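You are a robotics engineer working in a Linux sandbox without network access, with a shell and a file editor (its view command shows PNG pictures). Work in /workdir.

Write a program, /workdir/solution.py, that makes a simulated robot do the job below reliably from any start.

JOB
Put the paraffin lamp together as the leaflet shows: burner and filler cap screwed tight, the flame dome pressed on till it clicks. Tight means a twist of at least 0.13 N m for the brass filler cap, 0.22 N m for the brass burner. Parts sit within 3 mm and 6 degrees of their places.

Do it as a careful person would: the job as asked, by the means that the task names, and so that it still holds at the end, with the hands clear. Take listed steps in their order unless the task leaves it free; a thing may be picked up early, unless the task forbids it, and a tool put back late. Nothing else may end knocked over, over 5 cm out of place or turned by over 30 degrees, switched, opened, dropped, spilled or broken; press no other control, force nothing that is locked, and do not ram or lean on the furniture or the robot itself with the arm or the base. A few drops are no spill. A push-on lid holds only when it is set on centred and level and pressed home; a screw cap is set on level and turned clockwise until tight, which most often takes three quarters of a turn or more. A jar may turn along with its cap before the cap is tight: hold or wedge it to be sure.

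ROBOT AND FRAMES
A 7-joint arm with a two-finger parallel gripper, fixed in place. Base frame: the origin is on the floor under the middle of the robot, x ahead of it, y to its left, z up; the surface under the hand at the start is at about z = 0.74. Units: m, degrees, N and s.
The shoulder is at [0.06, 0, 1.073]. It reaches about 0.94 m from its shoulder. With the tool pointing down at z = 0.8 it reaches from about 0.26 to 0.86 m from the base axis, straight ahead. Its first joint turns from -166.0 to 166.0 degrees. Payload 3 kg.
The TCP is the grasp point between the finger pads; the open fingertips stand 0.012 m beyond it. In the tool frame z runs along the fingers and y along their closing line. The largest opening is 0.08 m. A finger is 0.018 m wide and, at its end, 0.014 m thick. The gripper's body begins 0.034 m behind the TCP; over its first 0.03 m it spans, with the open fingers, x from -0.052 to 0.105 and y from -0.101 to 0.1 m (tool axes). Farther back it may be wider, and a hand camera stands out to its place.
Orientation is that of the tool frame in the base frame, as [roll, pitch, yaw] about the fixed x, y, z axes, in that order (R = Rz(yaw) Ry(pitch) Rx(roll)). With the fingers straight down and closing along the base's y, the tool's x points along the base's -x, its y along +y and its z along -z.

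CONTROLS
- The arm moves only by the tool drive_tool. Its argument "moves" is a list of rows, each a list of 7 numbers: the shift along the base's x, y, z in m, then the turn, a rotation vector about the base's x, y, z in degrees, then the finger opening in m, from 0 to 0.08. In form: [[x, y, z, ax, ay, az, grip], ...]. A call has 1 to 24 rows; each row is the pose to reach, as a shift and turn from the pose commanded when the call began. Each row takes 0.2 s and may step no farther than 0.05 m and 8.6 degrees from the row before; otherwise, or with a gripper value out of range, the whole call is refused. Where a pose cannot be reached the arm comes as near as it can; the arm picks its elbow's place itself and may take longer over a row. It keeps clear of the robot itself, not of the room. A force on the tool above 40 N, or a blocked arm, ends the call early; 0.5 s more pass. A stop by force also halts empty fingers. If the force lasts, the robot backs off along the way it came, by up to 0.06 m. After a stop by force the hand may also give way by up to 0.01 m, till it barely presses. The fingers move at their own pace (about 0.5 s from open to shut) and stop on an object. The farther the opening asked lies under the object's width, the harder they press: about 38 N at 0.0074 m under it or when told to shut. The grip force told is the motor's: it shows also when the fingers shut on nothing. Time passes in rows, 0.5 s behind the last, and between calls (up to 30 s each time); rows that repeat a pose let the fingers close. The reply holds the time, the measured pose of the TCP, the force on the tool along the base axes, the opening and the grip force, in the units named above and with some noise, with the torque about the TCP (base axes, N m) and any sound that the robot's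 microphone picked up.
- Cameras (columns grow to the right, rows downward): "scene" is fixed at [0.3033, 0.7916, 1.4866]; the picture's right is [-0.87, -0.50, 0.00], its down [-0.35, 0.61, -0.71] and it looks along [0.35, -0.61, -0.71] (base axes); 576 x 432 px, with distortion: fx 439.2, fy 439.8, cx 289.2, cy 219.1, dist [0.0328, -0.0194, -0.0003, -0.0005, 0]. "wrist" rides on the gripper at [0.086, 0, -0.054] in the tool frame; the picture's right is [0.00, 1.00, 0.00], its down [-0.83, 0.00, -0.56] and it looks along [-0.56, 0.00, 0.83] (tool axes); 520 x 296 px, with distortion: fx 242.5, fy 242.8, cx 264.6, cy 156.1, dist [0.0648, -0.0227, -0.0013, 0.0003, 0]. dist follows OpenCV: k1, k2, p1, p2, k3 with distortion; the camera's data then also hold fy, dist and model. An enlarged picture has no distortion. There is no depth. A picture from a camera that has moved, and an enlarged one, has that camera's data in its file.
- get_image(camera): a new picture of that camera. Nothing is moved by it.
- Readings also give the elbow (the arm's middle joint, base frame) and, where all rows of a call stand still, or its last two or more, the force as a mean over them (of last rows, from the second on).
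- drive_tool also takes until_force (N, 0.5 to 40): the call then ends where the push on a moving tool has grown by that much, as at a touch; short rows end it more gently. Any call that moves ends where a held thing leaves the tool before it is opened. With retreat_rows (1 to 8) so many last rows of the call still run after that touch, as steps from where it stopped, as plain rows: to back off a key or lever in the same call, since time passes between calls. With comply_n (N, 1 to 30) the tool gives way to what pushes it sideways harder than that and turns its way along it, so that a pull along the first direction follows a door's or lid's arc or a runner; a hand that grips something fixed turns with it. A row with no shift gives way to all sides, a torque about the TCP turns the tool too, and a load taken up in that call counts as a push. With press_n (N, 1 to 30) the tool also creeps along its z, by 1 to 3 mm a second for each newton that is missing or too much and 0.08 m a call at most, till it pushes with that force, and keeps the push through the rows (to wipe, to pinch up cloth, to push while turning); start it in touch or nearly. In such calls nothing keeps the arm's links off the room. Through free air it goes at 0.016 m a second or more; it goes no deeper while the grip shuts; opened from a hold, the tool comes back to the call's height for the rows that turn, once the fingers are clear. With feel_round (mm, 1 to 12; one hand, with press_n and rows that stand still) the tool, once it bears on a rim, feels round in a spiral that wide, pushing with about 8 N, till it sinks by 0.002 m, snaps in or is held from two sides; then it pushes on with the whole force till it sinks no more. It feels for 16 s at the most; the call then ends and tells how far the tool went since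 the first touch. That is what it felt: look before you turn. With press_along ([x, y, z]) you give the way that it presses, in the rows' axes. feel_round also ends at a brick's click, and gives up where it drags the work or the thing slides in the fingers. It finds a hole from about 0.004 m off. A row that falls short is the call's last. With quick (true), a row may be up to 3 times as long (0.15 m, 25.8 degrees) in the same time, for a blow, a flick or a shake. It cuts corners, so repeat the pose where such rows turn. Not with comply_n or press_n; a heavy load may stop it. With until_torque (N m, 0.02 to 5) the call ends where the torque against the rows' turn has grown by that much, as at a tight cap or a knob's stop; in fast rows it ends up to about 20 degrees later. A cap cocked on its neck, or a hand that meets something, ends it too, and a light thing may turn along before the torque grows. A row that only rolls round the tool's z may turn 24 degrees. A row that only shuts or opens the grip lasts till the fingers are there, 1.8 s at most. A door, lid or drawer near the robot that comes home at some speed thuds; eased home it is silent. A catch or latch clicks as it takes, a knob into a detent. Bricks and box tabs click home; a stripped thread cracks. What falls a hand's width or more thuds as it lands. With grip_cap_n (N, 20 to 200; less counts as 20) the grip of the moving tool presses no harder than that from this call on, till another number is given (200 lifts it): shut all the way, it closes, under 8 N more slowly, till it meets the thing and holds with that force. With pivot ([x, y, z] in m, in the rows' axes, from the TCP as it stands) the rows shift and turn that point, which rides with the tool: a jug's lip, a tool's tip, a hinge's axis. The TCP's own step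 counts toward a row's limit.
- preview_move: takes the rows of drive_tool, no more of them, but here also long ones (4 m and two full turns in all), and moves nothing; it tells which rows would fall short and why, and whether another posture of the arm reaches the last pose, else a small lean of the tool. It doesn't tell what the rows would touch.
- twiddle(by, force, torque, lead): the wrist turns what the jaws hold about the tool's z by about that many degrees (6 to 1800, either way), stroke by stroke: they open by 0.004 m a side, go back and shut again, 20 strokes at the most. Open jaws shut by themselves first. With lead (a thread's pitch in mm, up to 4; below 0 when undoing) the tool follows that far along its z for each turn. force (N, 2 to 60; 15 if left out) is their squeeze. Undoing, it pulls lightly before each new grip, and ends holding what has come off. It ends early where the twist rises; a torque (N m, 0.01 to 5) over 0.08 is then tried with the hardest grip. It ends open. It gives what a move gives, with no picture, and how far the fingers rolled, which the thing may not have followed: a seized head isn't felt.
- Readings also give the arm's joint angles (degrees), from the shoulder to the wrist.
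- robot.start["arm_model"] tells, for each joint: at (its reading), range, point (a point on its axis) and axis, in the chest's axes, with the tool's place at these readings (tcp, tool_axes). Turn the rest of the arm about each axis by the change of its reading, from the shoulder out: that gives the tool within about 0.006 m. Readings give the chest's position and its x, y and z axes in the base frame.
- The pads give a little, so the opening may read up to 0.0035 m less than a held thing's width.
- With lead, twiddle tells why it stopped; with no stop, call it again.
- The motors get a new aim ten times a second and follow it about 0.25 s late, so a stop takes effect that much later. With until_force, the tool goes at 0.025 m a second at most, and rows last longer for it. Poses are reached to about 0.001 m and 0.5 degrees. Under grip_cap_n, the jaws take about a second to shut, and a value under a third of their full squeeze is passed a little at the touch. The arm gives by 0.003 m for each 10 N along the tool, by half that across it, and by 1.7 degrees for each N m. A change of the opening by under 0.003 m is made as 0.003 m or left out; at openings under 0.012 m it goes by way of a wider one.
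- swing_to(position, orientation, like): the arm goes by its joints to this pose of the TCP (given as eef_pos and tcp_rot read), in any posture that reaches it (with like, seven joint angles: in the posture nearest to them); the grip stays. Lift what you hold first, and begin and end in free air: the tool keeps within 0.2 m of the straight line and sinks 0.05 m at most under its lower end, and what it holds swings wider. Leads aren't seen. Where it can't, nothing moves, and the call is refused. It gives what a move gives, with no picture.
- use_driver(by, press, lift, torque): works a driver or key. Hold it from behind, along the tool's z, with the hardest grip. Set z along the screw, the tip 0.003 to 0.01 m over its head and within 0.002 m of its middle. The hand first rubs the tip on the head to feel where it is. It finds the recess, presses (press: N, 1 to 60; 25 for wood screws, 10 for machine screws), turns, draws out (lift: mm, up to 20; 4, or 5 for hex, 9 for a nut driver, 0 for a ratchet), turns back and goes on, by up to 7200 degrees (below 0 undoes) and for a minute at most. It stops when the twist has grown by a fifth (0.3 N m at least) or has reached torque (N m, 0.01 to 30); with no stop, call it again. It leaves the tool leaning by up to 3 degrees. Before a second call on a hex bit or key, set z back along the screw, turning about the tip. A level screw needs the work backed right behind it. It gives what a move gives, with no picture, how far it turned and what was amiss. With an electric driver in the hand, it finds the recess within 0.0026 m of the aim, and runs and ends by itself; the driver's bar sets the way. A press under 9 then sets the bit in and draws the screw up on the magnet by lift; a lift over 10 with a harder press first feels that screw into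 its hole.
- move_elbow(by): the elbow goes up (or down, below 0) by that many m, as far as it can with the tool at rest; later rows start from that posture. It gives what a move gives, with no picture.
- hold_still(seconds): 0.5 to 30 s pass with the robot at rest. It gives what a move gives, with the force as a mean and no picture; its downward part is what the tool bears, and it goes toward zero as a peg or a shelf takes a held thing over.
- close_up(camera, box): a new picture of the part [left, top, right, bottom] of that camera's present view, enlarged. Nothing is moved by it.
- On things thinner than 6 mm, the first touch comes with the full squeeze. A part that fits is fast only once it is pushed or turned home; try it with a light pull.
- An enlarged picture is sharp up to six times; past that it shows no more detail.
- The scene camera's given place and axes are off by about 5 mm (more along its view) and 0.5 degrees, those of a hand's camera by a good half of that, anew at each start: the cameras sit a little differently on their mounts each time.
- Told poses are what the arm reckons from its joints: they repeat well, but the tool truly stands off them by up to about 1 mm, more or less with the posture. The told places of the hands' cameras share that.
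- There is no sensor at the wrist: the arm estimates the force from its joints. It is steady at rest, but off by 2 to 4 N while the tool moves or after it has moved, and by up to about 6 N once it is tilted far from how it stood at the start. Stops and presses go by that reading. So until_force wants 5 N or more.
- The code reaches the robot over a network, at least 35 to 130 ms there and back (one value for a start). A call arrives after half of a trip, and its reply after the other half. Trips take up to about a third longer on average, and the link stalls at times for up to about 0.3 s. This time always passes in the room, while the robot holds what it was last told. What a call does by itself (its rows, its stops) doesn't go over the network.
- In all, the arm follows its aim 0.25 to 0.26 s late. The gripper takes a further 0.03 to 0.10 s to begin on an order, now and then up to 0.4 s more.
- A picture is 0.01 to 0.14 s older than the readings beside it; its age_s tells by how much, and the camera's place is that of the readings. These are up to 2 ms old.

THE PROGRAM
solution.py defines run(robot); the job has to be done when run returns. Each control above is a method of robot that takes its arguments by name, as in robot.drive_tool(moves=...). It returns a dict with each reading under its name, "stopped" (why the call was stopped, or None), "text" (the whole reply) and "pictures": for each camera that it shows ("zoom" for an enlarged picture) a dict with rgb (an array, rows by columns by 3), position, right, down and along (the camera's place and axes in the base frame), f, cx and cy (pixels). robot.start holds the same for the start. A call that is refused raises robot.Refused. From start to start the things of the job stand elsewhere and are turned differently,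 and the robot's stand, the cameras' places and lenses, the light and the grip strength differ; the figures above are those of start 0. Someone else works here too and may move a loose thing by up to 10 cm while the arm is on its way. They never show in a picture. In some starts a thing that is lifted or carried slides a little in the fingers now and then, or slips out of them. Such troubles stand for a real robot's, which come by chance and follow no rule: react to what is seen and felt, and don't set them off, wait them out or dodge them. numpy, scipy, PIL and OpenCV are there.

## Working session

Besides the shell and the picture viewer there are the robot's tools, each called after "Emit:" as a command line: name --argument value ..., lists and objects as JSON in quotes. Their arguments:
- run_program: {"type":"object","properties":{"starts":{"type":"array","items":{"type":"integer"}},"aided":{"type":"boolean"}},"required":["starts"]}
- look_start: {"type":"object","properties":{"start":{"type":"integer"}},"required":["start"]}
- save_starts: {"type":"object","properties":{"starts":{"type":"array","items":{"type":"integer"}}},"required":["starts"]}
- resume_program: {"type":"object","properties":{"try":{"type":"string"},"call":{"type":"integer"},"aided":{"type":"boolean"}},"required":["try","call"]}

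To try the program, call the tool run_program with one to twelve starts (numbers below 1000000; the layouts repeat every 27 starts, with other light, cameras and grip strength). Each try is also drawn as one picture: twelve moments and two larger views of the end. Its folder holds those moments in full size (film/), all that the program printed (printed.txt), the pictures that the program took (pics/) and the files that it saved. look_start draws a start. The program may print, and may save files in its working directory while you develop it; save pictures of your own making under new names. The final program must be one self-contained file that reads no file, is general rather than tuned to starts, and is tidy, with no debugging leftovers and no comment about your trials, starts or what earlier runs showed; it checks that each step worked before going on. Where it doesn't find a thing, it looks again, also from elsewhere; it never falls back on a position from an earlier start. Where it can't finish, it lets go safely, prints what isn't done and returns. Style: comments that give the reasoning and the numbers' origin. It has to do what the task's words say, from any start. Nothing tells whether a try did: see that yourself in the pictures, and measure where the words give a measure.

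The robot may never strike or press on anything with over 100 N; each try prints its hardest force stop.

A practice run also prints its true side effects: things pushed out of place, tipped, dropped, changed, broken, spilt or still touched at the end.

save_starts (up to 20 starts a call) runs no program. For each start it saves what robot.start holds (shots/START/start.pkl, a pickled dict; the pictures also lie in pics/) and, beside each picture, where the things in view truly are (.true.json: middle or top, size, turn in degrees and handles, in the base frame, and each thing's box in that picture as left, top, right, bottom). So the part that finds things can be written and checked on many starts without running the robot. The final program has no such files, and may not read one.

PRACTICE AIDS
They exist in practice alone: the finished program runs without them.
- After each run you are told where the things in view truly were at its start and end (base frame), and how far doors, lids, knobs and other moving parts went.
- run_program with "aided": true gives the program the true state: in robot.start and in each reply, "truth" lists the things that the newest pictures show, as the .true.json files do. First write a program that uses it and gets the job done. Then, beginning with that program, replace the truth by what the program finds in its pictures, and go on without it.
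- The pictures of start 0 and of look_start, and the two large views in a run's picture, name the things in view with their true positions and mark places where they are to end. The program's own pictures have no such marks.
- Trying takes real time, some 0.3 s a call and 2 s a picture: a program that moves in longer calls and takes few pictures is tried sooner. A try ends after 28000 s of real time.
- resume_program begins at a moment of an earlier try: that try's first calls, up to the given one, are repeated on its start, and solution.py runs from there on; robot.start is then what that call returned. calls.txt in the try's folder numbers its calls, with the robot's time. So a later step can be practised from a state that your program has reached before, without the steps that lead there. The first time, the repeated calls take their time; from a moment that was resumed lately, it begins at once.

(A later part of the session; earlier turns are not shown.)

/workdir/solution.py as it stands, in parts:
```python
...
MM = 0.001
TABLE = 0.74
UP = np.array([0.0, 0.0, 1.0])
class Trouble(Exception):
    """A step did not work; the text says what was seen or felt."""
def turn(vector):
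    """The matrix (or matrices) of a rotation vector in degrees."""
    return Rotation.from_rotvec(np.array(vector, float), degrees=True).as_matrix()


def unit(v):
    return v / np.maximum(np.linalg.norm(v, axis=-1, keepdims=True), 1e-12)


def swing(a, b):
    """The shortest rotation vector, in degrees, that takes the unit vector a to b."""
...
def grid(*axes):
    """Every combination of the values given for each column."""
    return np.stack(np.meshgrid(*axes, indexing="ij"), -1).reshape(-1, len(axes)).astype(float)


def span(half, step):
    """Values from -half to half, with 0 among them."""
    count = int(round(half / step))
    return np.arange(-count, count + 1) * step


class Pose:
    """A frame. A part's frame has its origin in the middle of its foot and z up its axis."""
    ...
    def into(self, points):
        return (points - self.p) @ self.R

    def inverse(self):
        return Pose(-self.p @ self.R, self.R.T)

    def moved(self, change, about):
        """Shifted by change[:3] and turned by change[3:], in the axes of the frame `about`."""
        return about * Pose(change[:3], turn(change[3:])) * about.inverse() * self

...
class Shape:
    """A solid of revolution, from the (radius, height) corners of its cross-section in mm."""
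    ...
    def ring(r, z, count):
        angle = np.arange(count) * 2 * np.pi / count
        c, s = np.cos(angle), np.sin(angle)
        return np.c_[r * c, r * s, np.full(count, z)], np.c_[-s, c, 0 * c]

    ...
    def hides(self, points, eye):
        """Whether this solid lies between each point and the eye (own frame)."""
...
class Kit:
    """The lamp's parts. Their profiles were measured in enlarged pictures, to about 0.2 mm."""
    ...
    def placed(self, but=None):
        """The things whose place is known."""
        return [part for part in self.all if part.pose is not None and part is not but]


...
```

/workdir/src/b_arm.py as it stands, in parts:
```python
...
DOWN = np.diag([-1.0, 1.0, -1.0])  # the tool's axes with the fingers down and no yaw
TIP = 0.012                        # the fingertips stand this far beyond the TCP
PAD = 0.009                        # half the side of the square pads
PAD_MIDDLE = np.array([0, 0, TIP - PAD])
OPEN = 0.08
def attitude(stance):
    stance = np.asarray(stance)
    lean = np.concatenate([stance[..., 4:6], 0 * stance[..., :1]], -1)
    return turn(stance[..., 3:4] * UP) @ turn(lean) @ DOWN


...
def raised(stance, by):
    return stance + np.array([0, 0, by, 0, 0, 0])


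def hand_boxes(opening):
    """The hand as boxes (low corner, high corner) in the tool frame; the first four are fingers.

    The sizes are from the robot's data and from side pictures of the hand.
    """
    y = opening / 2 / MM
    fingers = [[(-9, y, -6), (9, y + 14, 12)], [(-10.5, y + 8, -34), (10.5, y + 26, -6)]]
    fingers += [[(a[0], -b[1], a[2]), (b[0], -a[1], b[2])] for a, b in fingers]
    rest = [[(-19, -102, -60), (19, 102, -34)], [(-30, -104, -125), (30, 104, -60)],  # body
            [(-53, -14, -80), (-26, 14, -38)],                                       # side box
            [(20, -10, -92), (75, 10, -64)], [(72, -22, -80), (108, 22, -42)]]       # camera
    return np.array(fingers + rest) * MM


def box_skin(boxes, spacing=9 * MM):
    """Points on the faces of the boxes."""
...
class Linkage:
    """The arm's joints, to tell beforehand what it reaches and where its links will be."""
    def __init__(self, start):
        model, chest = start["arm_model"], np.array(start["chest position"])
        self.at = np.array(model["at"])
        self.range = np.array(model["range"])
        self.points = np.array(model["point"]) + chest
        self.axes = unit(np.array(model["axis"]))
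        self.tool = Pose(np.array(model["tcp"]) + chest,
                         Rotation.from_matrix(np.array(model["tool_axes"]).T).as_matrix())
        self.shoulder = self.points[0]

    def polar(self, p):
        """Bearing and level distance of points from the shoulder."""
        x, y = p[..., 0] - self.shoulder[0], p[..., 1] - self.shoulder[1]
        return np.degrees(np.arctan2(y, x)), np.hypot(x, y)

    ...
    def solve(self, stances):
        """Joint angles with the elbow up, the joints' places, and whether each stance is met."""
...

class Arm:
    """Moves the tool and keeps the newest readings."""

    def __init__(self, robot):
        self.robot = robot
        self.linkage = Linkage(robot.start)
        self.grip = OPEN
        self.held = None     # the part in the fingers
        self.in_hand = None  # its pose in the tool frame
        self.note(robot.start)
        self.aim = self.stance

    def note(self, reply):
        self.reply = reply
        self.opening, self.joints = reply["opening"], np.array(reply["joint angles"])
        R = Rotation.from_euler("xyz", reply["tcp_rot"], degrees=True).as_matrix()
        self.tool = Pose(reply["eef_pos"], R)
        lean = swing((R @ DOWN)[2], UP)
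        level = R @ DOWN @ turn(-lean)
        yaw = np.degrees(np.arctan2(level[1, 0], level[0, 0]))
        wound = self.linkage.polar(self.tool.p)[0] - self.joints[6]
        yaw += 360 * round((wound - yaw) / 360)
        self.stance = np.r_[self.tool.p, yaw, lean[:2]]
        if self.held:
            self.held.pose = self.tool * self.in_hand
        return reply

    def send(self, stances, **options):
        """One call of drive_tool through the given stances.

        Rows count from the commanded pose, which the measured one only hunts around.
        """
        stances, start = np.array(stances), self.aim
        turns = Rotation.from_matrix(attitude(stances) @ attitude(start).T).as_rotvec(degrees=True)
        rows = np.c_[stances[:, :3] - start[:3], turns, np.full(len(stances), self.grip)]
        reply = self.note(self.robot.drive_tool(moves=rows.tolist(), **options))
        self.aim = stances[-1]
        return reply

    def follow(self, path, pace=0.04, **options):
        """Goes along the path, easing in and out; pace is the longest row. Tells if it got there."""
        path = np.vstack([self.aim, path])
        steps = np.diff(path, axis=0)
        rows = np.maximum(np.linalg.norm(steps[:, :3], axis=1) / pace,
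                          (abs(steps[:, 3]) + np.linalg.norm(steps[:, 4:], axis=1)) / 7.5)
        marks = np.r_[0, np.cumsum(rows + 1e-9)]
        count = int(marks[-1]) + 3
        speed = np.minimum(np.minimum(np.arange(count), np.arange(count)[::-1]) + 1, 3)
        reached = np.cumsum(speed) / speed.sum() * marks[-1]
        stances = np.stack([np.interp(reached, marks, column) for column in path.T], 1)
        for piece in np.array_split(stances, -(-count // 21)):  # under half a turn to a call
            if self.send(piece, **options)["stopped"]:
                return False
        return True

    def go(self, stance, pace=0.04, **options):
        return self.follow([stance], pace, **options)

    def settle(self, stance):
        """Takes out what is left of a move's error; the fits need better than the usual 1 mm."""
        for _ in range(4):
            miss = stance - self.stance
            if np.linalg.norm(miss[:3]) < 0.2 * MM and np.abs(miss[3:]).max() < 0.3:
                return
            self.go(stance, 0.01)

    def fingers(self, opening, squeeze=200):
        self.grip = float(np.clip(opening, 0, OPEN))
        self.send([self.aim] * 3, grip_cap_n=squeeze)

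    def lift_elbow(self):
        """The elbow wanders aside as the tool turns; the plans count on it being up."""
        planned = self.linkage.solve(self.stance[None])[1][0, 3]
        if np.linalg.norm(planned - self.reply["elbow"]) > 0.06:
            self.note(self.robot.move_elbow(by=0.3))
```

Emit:
run_program --starts '[0]' --aided true

```text
start 0: the program ran to its end; ended at 159 s after 98 calls; force stops 0; side effects: none; picture: runs/009_start0/film.png
truly, at the start (base frame, m): paraffin lamp tank middle [0.576, 0.15, 0.787], turned -31.0 degrees; small red washer middle [0.79, -0.194, 0.742], turned 175.0 degrees; wick tube middle [0.744, 0.155, 0.777], turned 153.0 degrees; cork washer middle [0.546, -0.006, 0.756], turned -119.0 degrees; shade ring middle [0.819, -0.036, 0.747], turned -170.0 degrees; chimney holder middle [0.506, 0.504, 0.748], turned 43.0 degrees; glass chimney middle [0.768, 0.318, 0.81], turned 162.0 degrees; lamp shade middle [0.572, -0.291, 0.789], turned -150.0 degrees; brass filler cap middle [0.666, -0.118, 0.748], turned -85.0 degrees; brass burner middle [0.676, 0.44, 0.757], turned -138.0 degrees; steel flame dome middle [0.8, 0.166, 0.751], turned 50.0 degrees; wick block middle [0.58, 0.3, 0.763], turned -90.0 degrees; washer board middle [0.533, -0.028, 0.747], turned -119.0 degrees
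truly, at the end (base frame, m): paraffin lamp tank middle [0.576, 0.15, 0.787], turned -31.0 degrees; wick tube middle [0.744, 0.155, 0.777], turned 153.0 degrees; cork washer middle [0.546, -0.006, 0.756], turned -119.0 degrees; shade ring middle [0.819, -0.036, 0.747], turned -170.0 degrees; chimney holder middle [0.506, 0.504, 0.748], turned 43.0 degrees; glass chimney middle [0.768, 0.318, 0.81], turned 162.0 degrees; lamp shade middle [0.572, -0.291, 0.789], turned -150.0 degrees; brass filler cap middle [0.666, -0.118, 0.748], turned -85.0 degrees; brass burner middle [0.676, 0.44, 0.757], turned -138.0 degrees; steel flame dome middle [0.8, 0.166, 0.751], turned 50.0 degrees; wick block middle [0.58, 0.3, 0.763], turned -90.0 degrees; paraffin lamp leaflet middle [0.972, 0.327, 0.873], turned -89.0 degrees; washer board middle [0.533, -0.028, 0.747], turned -119.0 degrees
 [ 0.4  0.5  0.5 -0.3  0.1  0.1]   [ 0.4  0.5  0.5 -0.3  0.1  0.1]  
  slow [ 0.7  0.5 -0.1 -0.3  0.1  0.1]   [ 0.7  0.1  0.7 -0.3  0.1  0.1]   [ 0.6  0.1  0.3 -0.3  0.1  0.1]   [ 0.7 -0.1 -0.3 -0.3  0.1  0.1]  
  hold [ 0.7 -0.1 -0.1 -0.3  0.1  0.1]   [ 0.7 -0.1 -0.1 -0.3  0.1  0.1]   [ 0.7 -0.1 -0.1 -0.3  0.1  0.1]  
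go [ 0.  -0.2  0.2 -0.3  0.2  0.1]  near [ 0.   0.8  0.2 -0.2  0.1  0.1]  
  hold [-0.1  0.6  0.2 -0.3  0.1  0.1]   [-0.1  0.6  0.2 -0.3  0.1  0.1]   [-0.1  0.6  0.2 -0.3  0.1  0.1]  
  slow [ 0.1  0.5  0.7 -0.3  0.1  0.1]   [ 0.1  0.3  0.4 -0.3  0.1  0.1]   [-0.1  0.3  0.5 -0.3  0.1  0.1]   [-0.3  0.   0.2 -0.3  0.1  0.1]  
  hold [-0.3  0.   0.2 -0.3  0.1  0.1]   [-0.3  0.   0.2 -0.3  0.1  0.1]   [-0.3  0.   0.2 -0.3  0.1  0.1]  
go [ 0.   0.1 -0.4 -0.1 -0.1  0. ]  near [ 0.4  0.1  0.1 -0.  -0.1  0. ]  
  hold [ 0.5  0.2  0.3 -0.  -0.1 -0.1]   [ 0.5  0.2  0.3 -0.  -0.1  0. ]   [ 0.5  0.2  0.3 -0.  -0.1  0. ]  
  slow [ 0.2 -0.1  0.2 -0.  -0.1  0. ]   [ 0.4  0.   0.5 -0.  -0.1  0. ]   [ 0.2 -0.1  0.6 -0.  -0.1  0. ]   [ 0.2  0.   0.3 -0.  -0.1  0. ]  
  hold [ 0.2  0.   0.4 -0.  -0.1  0. ]   [ 0.2  0.   0.3 -0.  -0.1  0. ]   [ 0.2  0.   0.3 -0.  -0.1  0. ]  
go [-0.3  0.2  0.4  0.  -0.1  0.1]  near [-0.4 -0.1 -0.7  0.  -0.1  0.2]  
  hold [-0.4 -0.1 -0.5  0.  -0.1  0.2]   [-0.4 -0.1 -0.5  0.  -0.1  0.2]   [-0.4 -0.1 -0.5  0.  -0.1  0.2]  
  slow [ 0.3 -0.2 -0.3  0.  -0.1  0.2]   [ 0.5  0.1  0.5  0.  -0.1  0.2]   [ 0.4 -0.1 -0.5  0.  -0.1  0.2]   [ 0.6  0.3  0.5  0.  -0.1  0.2]  
  hold [ 0.6  0.2  0.5  0.  -0.1  0.2]   [ 0.6  0.2  0.5  0.  -0.1  0.2]   [ 0.6  0.2  0.5  0.  -0.1  0.2]  
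go [-0.3  0.3 -0.5  0.1  0.1  0.1]  near [ 0.   0.  -0.2 -0.   0.1 -0. ]  
  hold [ 0.   0.1  0.  -0.   0.1 -0. ]   [ 0.   0.1  0.  -0.   0.1 -0. ]   [ 0.   0.1  0.  -0.   0.1 -0. ]  
  slow [ 0.1  0.  -0.5 -0.   0.1 -0. ]   [-0.2  0.1  0.4 -0.   0.1 -0. ]   [ 0.1 -0.1  0.2 -0.   0.1 -0. ]   [ 0.2  0.1  0.2 -0.   0.1 -0. ]  
  hold [ 0.2  0.1  0.3 -0.   0.1 -0. ]   [ 0.2  0.1  0.3 -0.   0.1 -0. ]   [ 0.2  0.1  0.3 -0.   0.1 -0. ]  
go [-0.5  0.5  0.5 -0.   0.   0. ]  near [ 0.3  0.  -0.2 -0.   0.1 -0. ]  
  hold [ 0.2  0.2  0.  -0.   0.1 -0. ]   [ 0.2  0.2 -0.1 -0.   0.1 -0. ]   [ 0.2  0.2 -0.1 -0.   0.1 -0. ]  
  slow [ 0.1  0.1  0.2 -0.   0.1 -0. ]   [ 0.6  0.2  0.5 -0.   0.1 -0. ]   [ 0.3  0.2  0.5 -0.   0.1 -0. ]   [ 0.4  0.3 -0.7 -0.   0.1 -0. ]  
  hold [ 0.5  0.3 -0.6 -0.   0.1 -0. ]   [ 0.5  0.3 -0.6 -0.   0.1 -0. ]   [ 0.5  0.3 -0.6 -0.   0.1 -0. ]
```

```bash
cd /workdir; cat runs/009_start0/printed.txt | sed 's/  */ /g' | head -20
```

```text
go [-0.2 -0.1 0. 0. 0.1 0. ] near [ 0.3 0. 0.3 0. -0. 0. ] 
 hold [ 0.2 0.1 0.4 0. -0. 0. ] [ 0.2 0.1 0.3 0. -0. 0. ] [ 0.2 0.1 0.3 0. -0. 0. ] 
 slow [ 0.5 0.2 -0.4 0. -0. 0. ] [ 0.5 0.1 0.6 0. -0. 0. ] [ 0.3 -0.1 -0.4 0. -0. 0. ] [ 0.2 0. 0.3 0. -0. 0. ] 
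 hold [ 0.2 0. 0.4 0. -0. 0. ] [ 0.2 0. 0.4 0. -0. 0. ] [ 0.2 0. 0.4 0. -0. 0. ] 
go [ 0.2 0.4 0.3 -0.2 -0.2 -0. ] near [ 0.4 0.3 -0.2 -0.1 -0.1 -0. ] 
 hold [ 0.5 0.3 0.1 -0.1 -0.1 -0. ] [ 0.5 0.3 0. -0.1 -0.1 -0. ] [ 0.5 0.3 0. -0.1 -0.1 -0. ] 
 slow [ 0.5 0.2 -0.5 -0.1 -0.1 -0. ] [ 0.6 0.1 0. -0.1 -0.1 -0. ] [ 0.5 0.3 -0.2 -0.1 -0.1 -0. ] [ 0.3 0. 0.2 -0.1 -0.1 -0. ] 
 hold [ 0.2 0.1 0.1 -0.1 -0.1 -0. ] [ 0.2 0.1 0.1 -0.1 -0.1 -0. ] [ 0.2 0.1 0.1 -0.1 -0.1 -0. ] 
go [ 0.5 0.1 -0.4 -0.2 0.1 0.1] near [ 0.4 0.4 0.4 -0.3 0.1 0.2] 
 hold [ 0.4 0.5 0.5 -0.3 0.1 0.1] [ 0.4 0.5 0.5 -0.3 0.1 0.1] [ 0.4 0.5 0.5 -0.3 0.1 0.1] 
 slow [ 0.7 0.5 -0.1 -0.3 0.1 0.1] [ 0.7 0.1 0.7 -0.3 0.1 0.1] [ 0.6 0.1 0.3 -0.3 0.1 0.1] [ 0.7 -0.1 -0.3 -0.3 0.1 0.1] 
 hold [ 0.7 -0.1 -0.1 -0.3 0.1 0.1] [ 0.7 -0.1 -0.1 -0.3 0.1 0.1] [ 0.7 -0.1 -0.1 -0.3 0.1 0.1] 
go [ 0. -0.2 0.2 -0.3 0.2 0.1] near [ 0. 0.8 0.2 -0.2 0.1 0.1] 
 hold [-0.1 0.6 0.2 -0.3 0.1 0.1] [-0.1 0.6 0.2 -0.3 0.1 0.1] [-0.1 0.6 0.2 -0.3 0.1 0.1] 
 slow [ 0.1 0.5 0.7 -0.3 0.1 0.1] [ 0.1 0.3 0.4 -0.3 0.1 0.1] [-0.1 0.3 0.5 -0.3 0.1 0.1] [-0.3 0. 0.2 -0.3 0.1 0.1] 
 hold [-0.3 0. 0.2 -0.3 0.1 0.1] [-0.3 0. 0.2 -0.3 0.1 0.1] [-0.3 0. 0.2 -0.3 0.1 0.1] 
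go [ 0. 0.1 -0.4 -0.1 -0.1 0. ] near [ 0.4 0.1 0.1 -0. -0.1 0. ] 
 hold [ 0.5 0.2 0.3 -0. -0.1 -0.1] [ 0.5 0.2 0.3 -0. -0.1 0. ] [ 0.5 0.2 0.3 -0. -0.1 0. ] 
 slow [ 0.2 -0.1 0.2 -0. -0.1 0. ] [ 0.4 0. 0.5 -0. -0.1 0. ] [ 0.2 -0.1 0.6 -0. -0.1 0. ] [ 0.2 0. 0.3 -0. -0.1 0. ] 
```

```bash
cd /workdir; python3 - <<'EOF'
s=open('src/b_arm.py').read()
old=s[s.index("class Arm:"):]
new='''class Arm:
    """Moves the tool and keeps the newest readings.

    Rows count from the commanded pose, `aim`. The measured pose only hunts around it by about
    0.4 mm, so the aim is kept by adding up the moves and is merely trimmed by the readings.
    """

    def __init__(self, robot):
        self.robot = robot
        self.linkage = Linkage(robot.start)
        self.grip = OPEN
        self.held = None     # the part in the fingers
        self.in_hand = None  # its pose in the tool frame
        self.take_over(robot.start)

    def note(self, reply):
        self.reply = reply
        self.opening, self.joints = reply["opening"], np.array(reply["joint angles"])
        R = Rotation.from_euler("xyz", reply["tcp_rot"], degrees=True).as_matrix()
        self.tool = Pose(reply["eef_pos"], R)
        lean = swing((R @ DOWN)[2], UP)
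        level = R @ DOWN @ turn(-lean)
        yaw = np.degrees(np.arctan2(level[1, 0], level[0, 0]))
        wound = self.linkage.polar(self.tool.p)[0] - self.joints[6]
        yaw += 360 * round((wound - yaw) / 360)
        self.stance = np.r_[self.tool.p, yaw, lean[:2]]
        if self.held:
            self.held.pose = self.tool * self.in_hand
        return reply

    def take_over(self, reply):
        """Starts the aim anew after a move that the robot steered by itself."""
        self.note(reply)
        self.aim, self.trims = self.stance, 1
        return reply

    def trim(self):
        """Averages the readings into the aim. Only in free air: a touch bends the arm."""
        miss = self.stance - self.aim
        miss[3] = (miss[3] + 180) % 360 - 180
        far = np.linalg.norm(miss[:3]) > 2 * MM or np.abs(miss[3:]).max() > 1.5
        self.trims = 1 if far else min(self.trims + 1, 10)
        self.aim = self.stance - miss * (1 - 1 / self.trims)

    def send(self, stances, **options):
        """One call of drive_tool through the given stances."""
        stances, start = np.array(stances), self.aim
        turns = Rotation.from_matrix(attitude(stances) @ attitude(start).T).as_rotvec(degrees=True)
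        rows = np.c_[stances[:, :3] - start[:3], turns, np.full(len(stances), self.grip)]
        reply = self.robot.drive_tool(moves=rows.tolist(), **options)
        if reply["stopped"] or "press_n" in options:
            return self.take_over(reply)
        self.aim = stances[-1]
        return self.note(reply)

    def follow(self, path, pace=0.04, **options):
        """Goes along the path, easing in and out; pace is the longest row. Tells if it got there."""
        path = np.vstack([self.aim, path])
        steps = np.diff(path, axis=0)
        rows = np.maximum(np.linalg.norm(steps[:, :3], axis=1) / pace,
                          (abs(steps[:, 3]) + np.linalg.norm(steps[:, 4:], axis=1)) / 7.5)
        marks = np.r_[0, np.cumsum(rows + 1e-9)]
        count = int(marks[-1]) + 3
        speed = np.minimum(np.minimum(np.arange(count), np.arange(count)[::-1]) + 1, 3)
        reached = np.cumsum(speed) / speed.sum() * marks[-1]
        stances = np.stack([np.interp(reached, marks, column) for column in path.T], 1)
        for piece in np.array_split(stances, -(-count // 21)):  # under half a turn to a call
            if self.send(piece, **options)["stopped"]:
                return False
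        return True

    def go(self, stance, pace=0.04, **options):
        return self.follow([stance], pace, **options)

    def feel(self, stance, pace=1.2 * MM, force=6):
        """Goes on slowly and stops at a touch; under 5 N the force estimate itself would stop it."""
        return self.go(stance, pace, until_force=force)

    def fingers(self, opening, squeeze=200):
        self.grip = float(np.clip(opening, 0, OPEN))
        self.send([self.aim] * 2, grip_cap_n=squeeze)

    def lift_elbow(self):
        """The elbow wanders aside as the tool turns; the plans count on it being up."""
        planned = self.linkage.solve(self.stance[None])[1][0, 3]
        if np.linalg.norm(planned - self.reply["elbow"]) > 0.08:
            self.take_over(self.robot.move_elbow(by=0.3))

'''
open('src/b_arm.py','w').write(s.replace(old,new))
EOF
cat > src/c_vision.py <<'EOF'

# ---------------------------------------------------------------------------------------------
# Seeing

class View:
    """An undistorted picture with its camera; tool is the tool's pose if it is the wrist's."""

    def __init__(self, picture, camera, tool=None, opening=OPEN):
        self.rgb = picture["rgb"]
        self.f, self.centre = picture["f"], np.array([picture["cx"], picture["cy"]])
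        self.camera, self.tool, self.opening = camera, tool, opening
        self.size = np.array(self.rgb.shape[1::-1])
        # The root makes edges in shadow count about as much as those in the light.
        self.tone = np.sqrt(self.rgb.astype(np.float32))
        self.smooth = cv2.GaussianBlur(self.tone, (0, 0), 0.8)
        self.fields = {}

    def project(self, points):
        v = self.camera.into(points)
        return self.centre + self.f * v[..., :2] / np.maximum(v[..., 2:], 1e-3)

    def ray(self, pixels):
        pixels = (np.asarray(pixels, float) - self.centre) / self.f
        return np.concatenate([pixels, np.ones_like(pixels[..., :1])], -1) @ self.camera.R.T

    def at_height(self, pixels, z):
        """The points at height z that these pixels show."""
        ray = self.ray(pixels)
        return self.camera.p + ray * (z - self.camera.p[2]) / np.minimum(ray[..., 2:], -1e-3)

    def inside(self, pixels, border=2):
        return ((pixels >= border) & (pixels <= self.size - 1 - border)).all(-1)

    def scale(self, point):
        """Pixels per metre at a point."""
        return self.f / max(self.camera.into(point)[2], 0.02)

    def normals(self, points, tangents):
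        along = unit(self.project(points + tangents * 1e-4) - self.project(points))
        return np.stack([-along[..., 1], along[..., 0]], -1)

    def behind_fingers(self, points):
        hidden = np.zeros(len(points), bool)
        if self.tool is not None:
            eye = self.tool.into(self.camera.p)
            way = self.tool.into(points) - eye + 1e-12
            for box in hand_boxes(self.opening)[:4]:
                ends = (box + np.array([[-0.4], [0.4]]) * MM - eye)[:, None] / way
                enter, leave = ends.min(0).max(1), ends.max(0).min(1)
                hidden |= (enter < leave) & (enter < 1)
        return hidden

    def outline(self, shape, pose, others=()):
        """The points and tangents of the shape's outline that this picture can show."""
        points, tangents = shape.outline(pose.into(self.camera.p))
        points, tangents = pose.out(points), tangents @ pose.R.T
        shown = self.inside(self.project(points)) & ~self.behind_fingers(points)
        middle = pose.out(shape.middle)
        sight = unit(middle - self.camera.p)
        for other in others:
            aside = np.linalg.norm(np.cross(other.middle - middle, sight))
            if aside < other.shape.reach + shape.reach:
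                shown &= ~other.shape.hides(other.pose.into(points), other.pose.into(self.camera.p))
        return points[shown], tangents[shown]

    def field(self, slack):
        """Each pixel's edge direction as (cos, sin) of twice its angle, spread over slack pixels.

        Its length levels off at 1 for clear edges, so faint ones count nearly as much as strong
        ones, and grain and crossing edges cancel out.
        """
        level = max(0, int(round(2 * np.log2(max(slack, 1e-3)))))
        if level not in self.fields:
            slack = 2 ** (level / 2)
            tone = cv2.GaussianBlur(self.tone, (0, 0), 0.7 + 0.15 * slack)
            gx, gy = cv2.Sobel(tone, -1, 1, 0), cv2.Sobel(tone, -1, 0, 1)
            xx, yy, xy = (gx * gx).sum(2), (gy * gy).sum(2), (gx * gy).sum(2)
            grain = np.percentile((xx + yy)[::3, ::3], 40)
            field = np.dstack([xx - yy, 2 * xy]) / (xx + yy + 10 * grain + 0.05)[..., None]
            self.fields[level] = cv2.GaussianBlur(field.astype(np.float32), (0, 0), 0.6 * slack)
        return self.fields[level]

    def agreement(self, pixels, normals, slack):
        """How well edges run through the pixels with these normals: the mean, from -1 to 1."""
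        u, v = np.moveaxis(np.clip(np.rint(pixels), 0, self.size - 1).astype(int), -1, 0)
        field, (nx, ny) = self.field(slack)[v, u], np.moveaxis(normals, -1, 0)
        score = field[..., 0] * (nx * nx - ny * ny) + field[..., 1] * 2 * nx * ny
        return (score * self.inside(pixels)).mean(-1)

    def edges(self, points, tangents, reach):
        """Seeks the edge within reach pixels across the outline at each point.

        Gives its offset, its weight from 0 to 1, and how the offset changes as the point shifts.
        """
        pixels, normals = self.project(points), self.normals(points, tangents)
        steps = span(reach + 1, 0.5)
        across = pixels[:, None] + steps[:, None] * normals[:, None]
        strip = 0
        for aside in (-2, 0, 2):
            at = (across + aside * normals[:, None, ::-1] * [-1, 1]).astype(np.float32)
            strip = strip + cv2.remap(self.smooth, at, None, cv2.INTER_LINEAR,
                                      borderMode=cv2.BORDER_REPLICATE) / 3
        slope, steps = np.linalg.norm(strip[:, 2:] - strip[:, :-2], axis=2), steps[2:-2]
        before, here, after = slope[:, :-2], slope[:, 1:-1], slope[:, 2:]
        peaks = here * ((here >= before) & (here > after))
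        best = np.argmax(np.sqrt(peaks) * np.exp(-1.4 * (steps / reach) ** 2), 1)
        best = np.arange(len(points)), best
        bend = np.minimum(before - 2 * here + after, -1e-6)[best]
        offset = steps[best[1]] + 0.25 * np.clip((before - after)[best] / bend, -2, 2)
        v = self.camera.into(points)
        pull = np.c_[normals, -(normals * v[:, :2]).sum(1) / v[:, 2]] * self.f / v[:, 2:]
        return offset, np.clip(peaks[best] / 0.2 - 0.25, 0, 1), pull @ self.camera.R.T


def leverage(pull, points, about):
    """Pixels of offset per metre of shift and per degree of turn in the frame `about`."""
    return np.c_[pull @ about.R, np.cross(points - about.p, pull) @ about.R * np.pi / 180]


def adjust(J, offset, weight, sigma, so_far):
    """A robust least-squares step, held back by the spread sigma expected of each unknown."""
    step = np.zeros(J.shape[1])
    for _ in range(8):
        # Neighbouring points share their errors, so each counts for a quarter.
        w = 0.25 * weight / (1 + ((offset - J @ step) / 0.8) ** 2)
        step = np.linalg.solve((J.T * w) @ J + np.diag(1 / sigma ** 2),
                               (J.T * w) @ offset - so_far / sigma ** 2)
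    return step


def scan(shape, pose, about, view, changes, slack, others=()):
    """Scores the outline for each of the changes of pose; slack is their spacing in metres."""
    points, tangents = view.outline(shape, pose, others)
    if len(points) < 12:
        return np.zeros(len(changes))
    keep = np.linspace(0, len(points) - 1, min(len(points), 160)).astype(int)
    points, tangents = points[keep], tangents[keep]
    normals = view.normals(points, tangents)
    if changes[:, 3:].any():
        points = about.out(about.into(points) @ turn(changes[:, 3:]).transpose(0, 2, 1))
    pixels = view.project(points + (changes[:, :3] @ about.R.T)[:, None])
    return view.agreement(pixels, normals, 0.6 * slack * view.scale(pose.p))


def fit(shape, pose, about, views, sigma, search=(0,) * 6, others=()):
    """Lays the shape over the pictures. Gives its pose and the share of its outline on edges.

    sigma and search hold, for the shifts and turns in the frame `about`, the expected error and
    the range that is combed first on ever finer grids.
    """
    sigma, search = np.maximum(sigma, 1e-7), np.array(search, float)
    metres = np.r_[1, 1, 1, [np.radians(shape.reach)] * 3]  # what a unit of each moves the outline
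    pixel = 1 / max(view.scale(pose.p) for view in views)
    while (search * metres).max() > 1.5 * pixel:
        slack = max(pixel, 0.1 * MM)
        while np.prod(2 * np.round(search * metres / slack) + 1) > 5000:
            slack *= 1.2
        changes = grid(*[span(half, step) for half, step in zip(search, slack / metres)])
        score = sum(scan(shape, pose, about, view, changes, slack, others) for view in views)
        pose = pose.moved(changes[score.argmax()], about)
        if slack <= max(1.5 * pixel, 0.1 * MM):
            break
        search = np.minimum(search / 2, 1.5 * slack / metres)
    start, change, share = pose, np.zeros(6), 0.0
    for reach in (4, 3, 2, 2):
        rows = []
        for view in views:
            points, tangents = view.outline(shape, pose, others)
            if len(points):
                offset, weight, pull = view.edges(points, tangents, reach)
                rows.append(np.c_[leverage(pull, points, about), offset, weight])
        if sum(map(len, rows)) < 25:
            return pose, 0.0
        rows = np.vstack(rows)
        share = np.mean((np.abs(rows[:, 6]) < 1) * np.minimum(2 * rows[:, 7], 1))
        change = change + adjust(rows[:, :6], rows[:, 6], rows[:, 7], sigma, change)
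        pose = start.moved(change, about)
    return pose, share


class Eyes:
    """Takes the pictures and knows where the wrist camera truly sits."""

    def __init__(self, robot, arm):
        self.robot, self.arm = robot, arm
        self.lenses = robot.start["pictures"]
        self.told_mount = arm.tool.inverse() * self.told(self.lenses["wrist"])
        self.mount = self.told_mount

    @staticmethod
    def told(picture):
        axes = np.array([picture["right"], picture["down"], picture["along"]]).T
        return Pose(picture["position"], Rotation.from_matrix(axes).as_matrix())

    def take(self, camera, box=None):
        """A view of the box in that camera's picture; enlargements come free of distortion."""
        height, width = self.lenses[camera]["rgb"].shape[:2]
        box = [0, 0, width, height] if box is None else [int(round(edge)) for edge in box]
        picture = self.robot.close_up(camera=camera, box=box)["pictures"]["zoom"]
        if camera == "scene":
            return View(picture, self.told(picture))
        tool = self.told(picture) * self.told_mount.inverse()
        return View(picture, tool * self.mount, tool, self.arm.opening)

    def zoom(self, points, margin, camera="wrist"):
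        """A view that holds the points with a margin in metres, enlarged up to six times."""
        lens = self.lenses[camera]
        size = np.array(lens["rgb"].shape[1::-1])
        v = (self.arm.tool * self.mount if camera == "wrist" else self.told(lens)).into(points)
        depth = np.maximum(v[:, 2:], 0.02)
        flat = np.clip(v[:, :2] / depth, -1.2, 1.2)
        r2 = (flat ** 2).sum(1, keepdims=True)
        flat = flat * (1 + lens["dist"][0] * r2 + lens["dist"][1] * r2 ** 2)
        pixels, border = lens["f"] * flat + [lens["cx"], lens["cy"]], lens["f"] * margin / depth
        low = np.clip((pixels - border).min(0), 0, size)
        high = np.clip((pixels + border).max(0), 0, size)
        half = size / 2 * np.clip(((high - low) / size).max(), 1 / 6, 1)
        middle = np.clip((low + high) / 2, half, size - half)
        return self.take(camera, np.r_[middle - half, middle + half])

    def calibrate(self, parts, views):
        """Solves for the camera's mount and the parts' places from views on all sides of them."""
        about, start, places = self.mount, self.mount, [part.pose for part in parts]
        # The mount is off by about 3 mm and 0.3 degrees.
        sigma = np.r_[[4 * MM] * 3, [0.5] * 3, [10 * MM] * 3 * len(parts)]
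        change = np.zeros(len(sigma))
        for first in (True, False, False, False, False):
            rows = []
            for view, (k, part) in itertools.product(views, enumerate(parts)):
                pose = part.pose
                if first:  # until the mount is known, each picture has to be matched by itself
                    pose, share = fit(part.shape, pose, Pose(part.middle), [view],
                                      [5 * MM] * 3 + [0] * 3, [7 * MM] * 2 + [3 * MM, 0, 0, 0])
                    if share < 0.4:
                        continue
                points, tangents = view.outline(part.shape, pose)
                if len(points):
                    offset, weight, pull = view.edges(points, tangents, 3)
                    J = np.zeros((len(points), len(sigma)))
                    J[:, :6] = -leverage(pull, points, view.tool * about)
                    J[:, 6 + 3 * k:9 + 3 * k] = pull
                    rows.append(np.c_[J, offset + pull @ (pose.p - part.pose.p), weight])
            if not rows:
                return 0.0
            rows = np.vstack(rows)
            change += adjust(rows[:, :-2], rows[:, -2], rows[:, -1], sigma, change)
            self.mount = start.moved(change[:6], about)
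            for view in views:
                view.camera = view.tool * self.mount
            for part, place, shift in zip(parts, places, change[6:].reshape(-1, 3)):
                part.pose = Pose(place.p + shift)
        return np.mean((np.abs(rows[:, -2]) < 1.5) * np.minimum(2 * rows[:, -1], 1))

EOF
cat > src/e_plan.py <<'EOF'

# ---------------------------------------------------------------------------------------------
# Planning

class Planner:
    """Chooses stances and paths that the arm reaches and that keep it clear of the things."""

    def __init__(self, arm, kit):
        self.arm, self.kit, self.linkage = arm, kit, arm.linkage
        self.leaflet = None  # frame in the middle of its lower edge, x pointing to its back

    def gap(self, points, but=()):
        """Distance of the points from the things; each counts as solid down to the table."""
        gap = np.full(points.shape[:-1], 1.0, np.float32)
        for part in self.kit.placed(but=self.arm.held):
            if part in but:
                continue
            skin, middle = part.pose.out(part.shape.skin), part.middle
            aside = np.hypot(points[..., 0] - middle[0], points[..., 1] - middle[1])
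            radii, tops = np.hypot(*(skin - middle)[:, :2].T), skin[:, 2]
            # Two columns: the whole thing up to where it narrows, and its narrow top.
            wide = radii > 0.7 * radii.max()
            for radius, top in ((radii.max(), tops[wide].max()),
                                (radii[tops >= tops[wide].max() - MM].max(), tops.max()))[:1]:
                gap = np.minimum(gap, column_gap(aside - radius, points[..., 2] - top))
            above = tops > tops[wide].max() + MM
            if above.any():
                gap = np.minimum(gap, column_gap(aside - radii[above].max(),
                                                 points[..., 2] - tops.max()))
        if self.leaflet is not None:
            x, y, z = np.moveaxis(self.leaflet.into(points), -1, 0)
            face = unit(np.array([-LEAFLET[2], LEAFLET[0]]))
            gap = np.minimum(gap, np.maximum(np.maximum(face[0] * x + face[1] * z, z - LEAFLET[2]),
                                             np.abs(y) - LEAFLET[1] / 2))
        return gap

    def rate(self, stances, opening, but=(), in_hand=None):
        """For each stance: the least gap of hand, load and arm (-1 if out of reach), and a strain.

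        The fingers may come near the things in `but`, and near the table.
        """
        angles, joints, met = self.linkage.solve(stances)
        gaps = np.full(len(stances), -1.0)
        if met.any():
            R, p, joints = attitude(stances[met]).transpose(0, 2, 1), stances[met, None, :3], joints[met]
            boxes = hand_boxes(opening)
            fingers, body = ((box_skin(b) @ R + p).astype(np.float32) for b in (boxes[:4], boxes[4:]))
            found = [self.gap(fingers, but), self.gap(body, but), body[..., 2] - TABLE]
            if in_hand is not None:
                found.append(self.gap(in_hand.out(self.arm.held.shape.skin) @ R + p, but))
            # The forearm and the wrist, as balls of 0.07 m.
            share = np.linspace(0, 1, 7)[:, None]
            balls = np.concatenate([joints[:, None, a] + share * (joints[:, None, b] - joints[:, None, a])
                                    for a, b in ((3, 5), (5, 6))], 1)
            found += [self.gap(balls) - 0.07, balls[..., 2] - TABLE - 0.07]
            gaps[met] = np.concatenate(found, 1).min(1)
        # An arm that is nearly straight or near a joint's end is less exact and less free.
        spare = np.minimum(angles - self.linkage.range[:, 0], self.linkage.range[:, 1] - angles).min(1)
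        return gaps, np.maximum(0, 50 - angles[:, 3]) / 17 + np.maximum(0, 25 - spare) / 17

    def yaws(self, place, step=10):
        """The yaws that the wrist's last joint allows there."""
        return self.linkage.polar(place)[0] + np.arange(-110, 201, step)

    def choose(self, stances, cost, opening, lift, but=(), in_hand=None, least=3 * MM, want=0.02):
        """The index of the cheapest stance that is clear, also when raised by lift."""
        gaps, strain = self.rate(stances, opening, but, in_hand)
        cost = cost + strain + 4 * np.maximum(0, 1 - gaps / want) ** 2
        cost += np.abs(stances[:, 3] - self.arm.aim[3]) / 600
        usable = np.flatnonzero(gaps > least)
        if len(usable) and lift:
            usable = usable[self.rate(raised(stances[usable], lift), opening, but, in_hand)[0] > least]
        return usable[cost[usable].argmin()] if len(usable) else None

    def route(self, goal):
        """A path to the goal: up, around the shoulder at the lowest clear height, and down."""
        start, shoulder = self.arm.aim, self.linkage.shoulder
        (a0, a1), (r0, r1) = self.linkage.polar(np.array([start, goal]))
        count = 2 + int(np.linalg.norm(goal[:2] - start[:2]) / 0.025 + abs(goal[3] - start[3]) / 12)
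        share = np.linspace(0, 1, count)
        best = None
        for extra, inward in itertools.product(np.arange(0, 0.33, 0.02), (0, 0.04)):
            path = start + share[:, None] * (goal - start)
            angle = np.radians(a0 + share * (a1 - a0))
            radius = r0 + share * (r1 - r0) - inward * np.minimum(1, 3 * np.sin(np.pi * share))
            path[:, 0] = shoulder[0] + radius * np.cos(angle)
            path[:, 1] = shoulder[1] + radius * np.sin(angle)
            path[:, 2] = np.maximum(path[:, 2], min(start[2], goal[2]) + extra)
            gap = self.rate(path, max(self.arm.grip, self.arm.opening), in_hand=self.arm.in_hand)[0].min()
            if best is None or gap > best[0] + MM:
                best = gap, path
            if gap > 0.022:
                break
        if best[0] < 2 * MM:
            raise Trouble("there is no clear way for the arm")
        return np.vstack([best[1], goal])


def column_gap(aside, above):
    return np.hypot(np.maximum(aside, 0), np.maximum(above, 0)) + np.minimum(np.maximum(aside, above), 0)


LEAFLET = np.array([0.193, 0.42, 0.265])  # its depth, width and height as it stands

EOF
cat > dev/hooks.py <<'EOF'

# ======== development hooks (not part of the program) ========
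import pickle, os, sys, time
np.set_printoptions(suppress=True, precision=1, linewidth=200)
_fit = fit
_N = [0]
def _overlay(shape, pose, views, others, text):
    for v in views:
        im = np.ascontiguousarray(v.rgb.copy())
        pts, _ = v.outline(shape, pose, others)
        for u in v.project(pts):
            cv2.circle(im, (int(round(u[0])), int(round(u[1]))), 0, (0, 255, 255), -1)
        cv2.putText(im, text, (4, 14), 0, 0.45, (255, 255, 0), 1)
        os.makedirs('ov', exist_ok=True)
        _N[0] += 1
        cv2.imwrite('ov/%03d.jpg' % _N[0], im[..., ::-1], [1, 92])
def fit(shape, pose, about, views, sigma, search=(0,) * 6, others=()):
    out = _fit(shape, pose, about, views, sigma, search, others)
    if sys._getframe(1).f_code.co_name not in QUIET:
        _overlay(shape, out[0], views, others, '%d %s %.2f' % (_N[0] + 1, sys._getframe(1).f_code.co_name, out[1]))
    return out
QUIET = set()
class Rec:
    def __init__(s, robot):
        s.r = robot; s.start = robot.start; s.Refused = robot.Refused; s.log = [('start', {}, robot.start)]
    def __getattr__(s, name):
        def call(**kw):
            r = getattr(s.r, name)(**kw)
            s.log.append((name, kw, r))
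            extra = [l for l in r['text'].split('\n') if l.split(':')[0] not in KNOWN and 'times; it has' not in l and l != 'taken']
            if extra or name in ('twiddle',):
                print('      #%d %s t=%s p=%s F=%s M=%s o=%s g=%s | %s' % (len(s.log) - 1, name, r.get('time'), r.get('eef_pos'), r.get('force'), r.get('moment'), r.get('opening'), r.get('gripper_force'), ' / '.join(extra).replace('; the commanded pose now lies on the row\'s line, as far along as the tool got', '')))
            return r
        return call
KNOWN = {'time', 'eef_pos', 'tcp_rot', 'force', 'moment', 'opening', 'gripper_force', 'joint angles', 'elbow', "joints allow a turn about the tool's z of", 'chest position', 'chest axes', 'mean force'}
def dbg(*a):
    print('   ', '[#%d ov%d]' % (len(REC.log) - 1, _N[0]), *a)
_run = run
def run(robot):
    global REC
    REC = Rec(robot)
    t0 = time.time(); c0 = time.process_time()
    try:
        _run(REC)
    finally:
        print('real %.0f s, cpu %.0f s' % (time.time() - t0, time.process_time() - c0))
        for n, kw, r in REC.log[1:]:
            for p in r.get('pictures', {}).values():
                p['rgb'] = None
        pickle.dump(REC.log, open('rec.pkl', 'wb'))
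EOF
cat > src/f_job.py <<'EOF'

# ---------------------------------------------------------------------------------------------
# The job

LEVEL = np.zeros(3)


class Job:
    def __init__(self, robot):
        self.robot = robot
        self.kit = Kit()
        self.arm = Arm(robot)
        self.eyes = Eyes(robot, self.arm)
        self.planner = Planner(self.arm, self.kit)

    def travel(self, goal):
        if not self.arm.follow(self.planner.route(goal)):
            raise Trouble("the arm was stopped on its way: " + self.arm.reply["stopped"])
        self.arm.trim()
        self.arm.lift_elbow()

    def viewpoint(self, target, distance, bearing=0, tilt=0):
        """Brings the wrist camera to look at the target, as near as can be to the way asked."""
        wanted = self.arm.linkage.polar(target)[0] + bearing
        options = grid(self.planner.yaws(target, 20), [-20, -10, 0, 10, 20, 30], [0, 0.04, 0.09, 0.16])
        stances = np.zeros((len(options), 6))
        stances[:, 3], stances[:, 5] = options[:, 0], -options[:, 1]
        mount = self.eyes.mount
        spot = mount.p + mount.axis * (distance + options[:, 2:])
        stances[:, :3] = target - (attitude(stances) @ spot[..., None])[..., 0]
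        cost = abs(options[:, 0] - wanted) / 40 + abs(options[:, 1] - tilt) / 15 + options[:, 2] / 0.04
        best = self.planner.choose(stances, cost, OPEN, 0, in_hand=self.arm.in_hand, least=0.025, want=0.03)
        if best is None:
            raise Trouble("the camera cannot be brought to look there")
        self.travel(stances[best])

    def measure(self, part, within, rise=0.5 * MM, lean=0.0, view=None):
        """Measures a part that stands within so many metres of where it is thought to be."""
        view = view or self.eyes.zoom(part.pose.out(part.shape.skin), within + 2 * MM)
        pose, share = fit(part.shape, part.pose, Pose(part.middle), [view],
                          [within, within, rise, lean, lean, 0], [within, within, 2 * (rise - 0.5 * MM), 0, 0, 0],
                          self.kit.placed(but=part))
        dbg('measure', part.name, pose.p * 1000, 'moved', (pose.p - part.pose.p) * 1000, 'tilt %.1f share %.2f' % (pose.tilt, share))
        if share > 0.35:
            part.pose = pose
        return share > 0.35

    def calibrate(self):
        tank, filler = self.kit.tank, self.kit.filler
        views = []
        for bearing, tilt, distance in ((0, -20, 0.3), (-90, 0, 0.16), (0, 15, 0.16), (90, -15, 0.16), (180, 0, 0.2)):
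            top = tank.pose.p + UP * 0.085
            self.viewpoint(top, distance, bearing, tilt)
            self.arm.send([self.arm.aim])
            views.append(self.eyes.zoom(tank.pose.out(tank.shape.skin), 0.008))
            for part, z in ((tank, 0.087), (filler, 0.007)):
                views.append(self.eyes.zoom(part.pose.out(Shape.ring(0.013, z, 8)[0]), 0.014))
        share = self.eyes.calibrate([tank, filler], views)
        d = self.eyes.told_mount.inverse() * self.eyes.mount
        dbg('calibrated %.2f' % share, np.round((self.eyes.mount.p - self.eyes.told_mount.p) * 1000, 2).tolist(), np.round(Rotation.from_matrix(d.R).as_rotvec(degrees=True), 2).tolist(), tank.pose.p * 1000, filler.pose.p * 1000)

    def grasps(self, part):
        """Candidate stances for gripping the part, and their costs."""
        kit = self.kit
        tilts = [60, -60] if part is kit.shade else [0, 4, -4, 8, -8, 13, -13, -19, -25, -32, -40]
        options = grid(self.planner.yaws(part.pose.p), tilts, sorted({-part.side, part.side}))
        if part is kit.shade:
            options = options[options[:, 1] < 0]
        stances = np.zeros((len(options), 6))
        stances[:, 3], stances[:, 5] = options[:, 0], -options[:, 1]
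        R, tilt = attitude(stances), np.radians(np.abs(options[:, 1]))
        height = part.low + PAD * (np.cos(tilt) + np.sin(tilt))
        stances[:, :3] = part.pose.p + UP * height[:, None] - R @ PAD_MIDDLE + R[..., 1] * options[:, 2:]
        return stances, np.abs(options[:, 1]) / (4 if part.shape.height < 0.01 else 12)

    def pick(self, part):
        arm = self.arm
        opening = min(part.width + 0.014, OPEN)
        stances, cost = self.grasps(part)
        lift = part.shape.height - part.low + 0.04
        best = self.planner.choose(stances, cost, opening, lift, but=[part])
        if best is None:
            raise Trouble("no grip")
        offset = stances[best] - np.r_[part.pose.p, LEVEL]
        dbg('grasp', part.name, stances[best] * [1000, 1000, 1000, 1, 1, 1])
        arm.grip = OPEN
        self.travel(raised(stances[best], lift))
        if not (self.measure(part, 0.008) and self.measure(part, 0.001)):
            raise Trouble("not seen")
        stance = offset + np.r_[part.pose.p, LEVEL]
        arm.grip = opening
        arm.go(raised(stance, part.shape.height - part.low + 0.008), 0.015)
        arm.trim()
        if not arm.feel(raised(stance, 0.004), 0.005, 8):
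            raise Trouble("touch")
        if part.low < MM:
            arm.feel(raised(stance, -0.003), 0.7 * MM, 5)
            dbg('touch at', (arm.stance - stance)[:3] * 1000)
            arm.go(np.r_[stance[:2], arm.stance[2] + 0.3 * MM, stance[3:]])
        else:
            arm.feel(stance)
        arm.fingers(part.width - 0.008, part.squeeze)
        dbg('gripped', arm.opening * 1000, arm.reply['gripper_force'], (arm.stance - stance)[:3] * 1000)
        arm.held, arm.in_hand = part, arm.tool.inverse() * part.pose
        if not arm.go(raised(arm.aim, 0.04), 0.012):
            raise Trouble("lost")
        arm.trim()
        self.measure_held()

    def measure_held(self):
        arm, part = self.arm, self.arm.held
        view = self.eyes.zoom(part.pose.out(part.shape.skin), 0.005)
        about = view.tool * Pose(PAD_MIDDLE)
        pose, share = fit(part.shape, view.tool * arm.in_hand, about, [view],
                          [2 * MM, 0.5 * MM, 1 * MM, 1, 3, 0], [3 * MM, 0, 3 * MM, 0, 5, 0])
        new = view.tool.inverse() * pose
        dbg('held', part.name, new.p * 1000, 'moved', (new.p - arm.in_hand.p) * 1000, 'lean', swing(arm.in_hand.axis, new.axis), 'share %.2f' % share, 'o %.1f F %s' % (arm.opening * 1000, arm.reply['force']))
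        if share > 0.3:
            arm.in_hand, part.pose = new, arm.tool * new
        return share > 0.3

    def upright(self, foot, yaws):
        """Stances that hold the part upright with its foot at that point."""
        stances = np.zeros((len(yaws), 6))
        stances[:, 3], stances[:, 4:] = yaws, swing(DOWN @ self.arm.in_hand.axis, UP)[:2]
        stances[:, :3] = foot - attitude(stances) @ self.arm.in_hand.p
        return stances

    def base_of(self, part):
        kit = self.kit
        return {kit.red: kit.filler, kit.cap: kit.filler, kit.wick: kit.tank, kit.cork: kit.tank,
                kit.burner: kit.tank, kit.ring: kit.burner, kit.holder: kit.burner,
                kit.dome: kit.burner, kit.chimney: kit.holder, kit.shade: kit.ring}[part]

    def seat_of(self, part):
        base = self.base_of(part)
        return base.pose.p + UP * (part.seat - base.seat)

    def place(self, part):
        arm, kit = self.arm, self.kit
        base = self.base_of(part)
        lamp = [p for p in kit.all if p.fitted]
        drop = {kit.cork: 0.004, kit.dome: 0.006, kit.cap: 0.0, kit.burner: 0.0}.get(part, 0)
        depth = part.entry - part.seat
        stances = self.upright(self.seat_of(part), self.planner.yaws(base.pose.p))
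        best = self.planner.choose(stances, np.abs(stances[:, 3] - arm.linkage.polar(base.pose.p)[0] - 45) / 300, arm.opening + 0.008, depth + 0.025, but=lamp)
        if best is None:
            raise Trouble("no place")
        yaw = [stances[best, 3]]
        self.travel(raised(stances[best], depth + 0.025))
        self.measure_held()
        if base is kit.tank:
            view = self.eyes.zoom(base.pose.out(Shape.ring(0.013, 0.087, 8)[0]), 0.014)
            self.measure(base, 0.004, view=view)
        else:
            self.measure(base, 0.004)
        stance = self.upright(self.seat_of(part), yaw)[0]
        arm.go(raised(stance, depth + 0.004), 0.01)
        arm.trim()
        dbg('over', (arm.stance - arm.aim) * [1000, 1000, 1000, 1, 1, 1])
        ok = arm.feel(raised(stance, drop - 0.001 * (drop == 0)), 0.0015)
        dbg('down', ok, (arm.stance - stance) * [1000, 1000, 1000, 1, 1, 1], arm.reply['force'])
        if part in (kit.cap, kit.burner):
            for k in range(3):
                r = arm.take_over(self.robot.twiddle(by=720, force=20, torque=0.2 if part is kit.cap else 0.32, lead=1.5))
                dbg('twiddled', (arm.stance - stance) * [1000, 1000, 1000, 1, 1, 1])
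                if 'twist' in r['text'] or r['stopped']:
                    break
        arm.held = arm.in_hand = None
        arm.fingers(part.width + 0.006)
        part.pose, part.fitted = Pose(self.seat_of(part)), True
        arm.go(raised(arm.aim, part.shape.height - part.low + 0.045 + (0.05 if part in (kit.shade, kit.cork) else 0)), 0.015)
        arm.trim()
        arm.fingers(OPEN)
        self.measure(part, 0.002, 0.004, 3)
        if part is kit.dome:
            arm.fingers(0)
            top = np.r_[self.seat_of(part) + UP * (0.022 + TIP), arm.aim[3], 0, 0]
            arm.go(raised(top, 0.012), 0.01)
            arm.feel(raised(top, -0.012), 0.001, 30)
            dbg('pressed', (arm.stance - top) * [1000, 1000, 1000, 1, 1, 1], arm.reply['force'])
            arm.go(raised(top, 0.05), 0.01)
            arm.fingers(OPEN)
            self.measure(part, 0.002, 0.004, 3)


def run(robot):
    job = Job(robot)
    kit = job.kit
    T = {t['name']: t for t in robot.start['truth']}
    names = dict(tank='paraffin lamp tank', red='small red washer', cap='brass filler cap', wick='wick tube', cork='cork washer', burner='brass burner', ring='shade ring', holder='chimney holder', dome='steel flame dome', chimney='glass chimney', shade='lamp shade', block='wick block')
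    for k, n in names.items():
        if n in T:
            getattr(kit, k).pose = Pose(T[n]['centre'][:2] + [T[n]['foot_top_z'][0]])
    a = np.radians(T['paraffin lamp tank']['yaw'])
    kit.filler.pose = Pose(kit.tank.pose.p + [0.053 * np.cos(a), 0.053 * np.sin(a), 0.08])
    kit.tank.fitted = kit.filler.fitted = True
    job.planner.leaflet = Pose([0.875, 0.327, TABLE])
    job.calibrate()
    for part in kit.order:
        job.pick(part)
        job.place(part)
    job.viewpoint(kit.tank.pose.p + UP * 0.15, 0.35, 0, 30)
    job.eyes.zoom(kit.shade.pose.out(kit.shade.shape.skin), 0.05)
EOF
cat src/*.py dev/hooks.py > solution.py; python3 -c "import ast;ast.parse(open('solution.py').read())"
```

```text
(no output)
```

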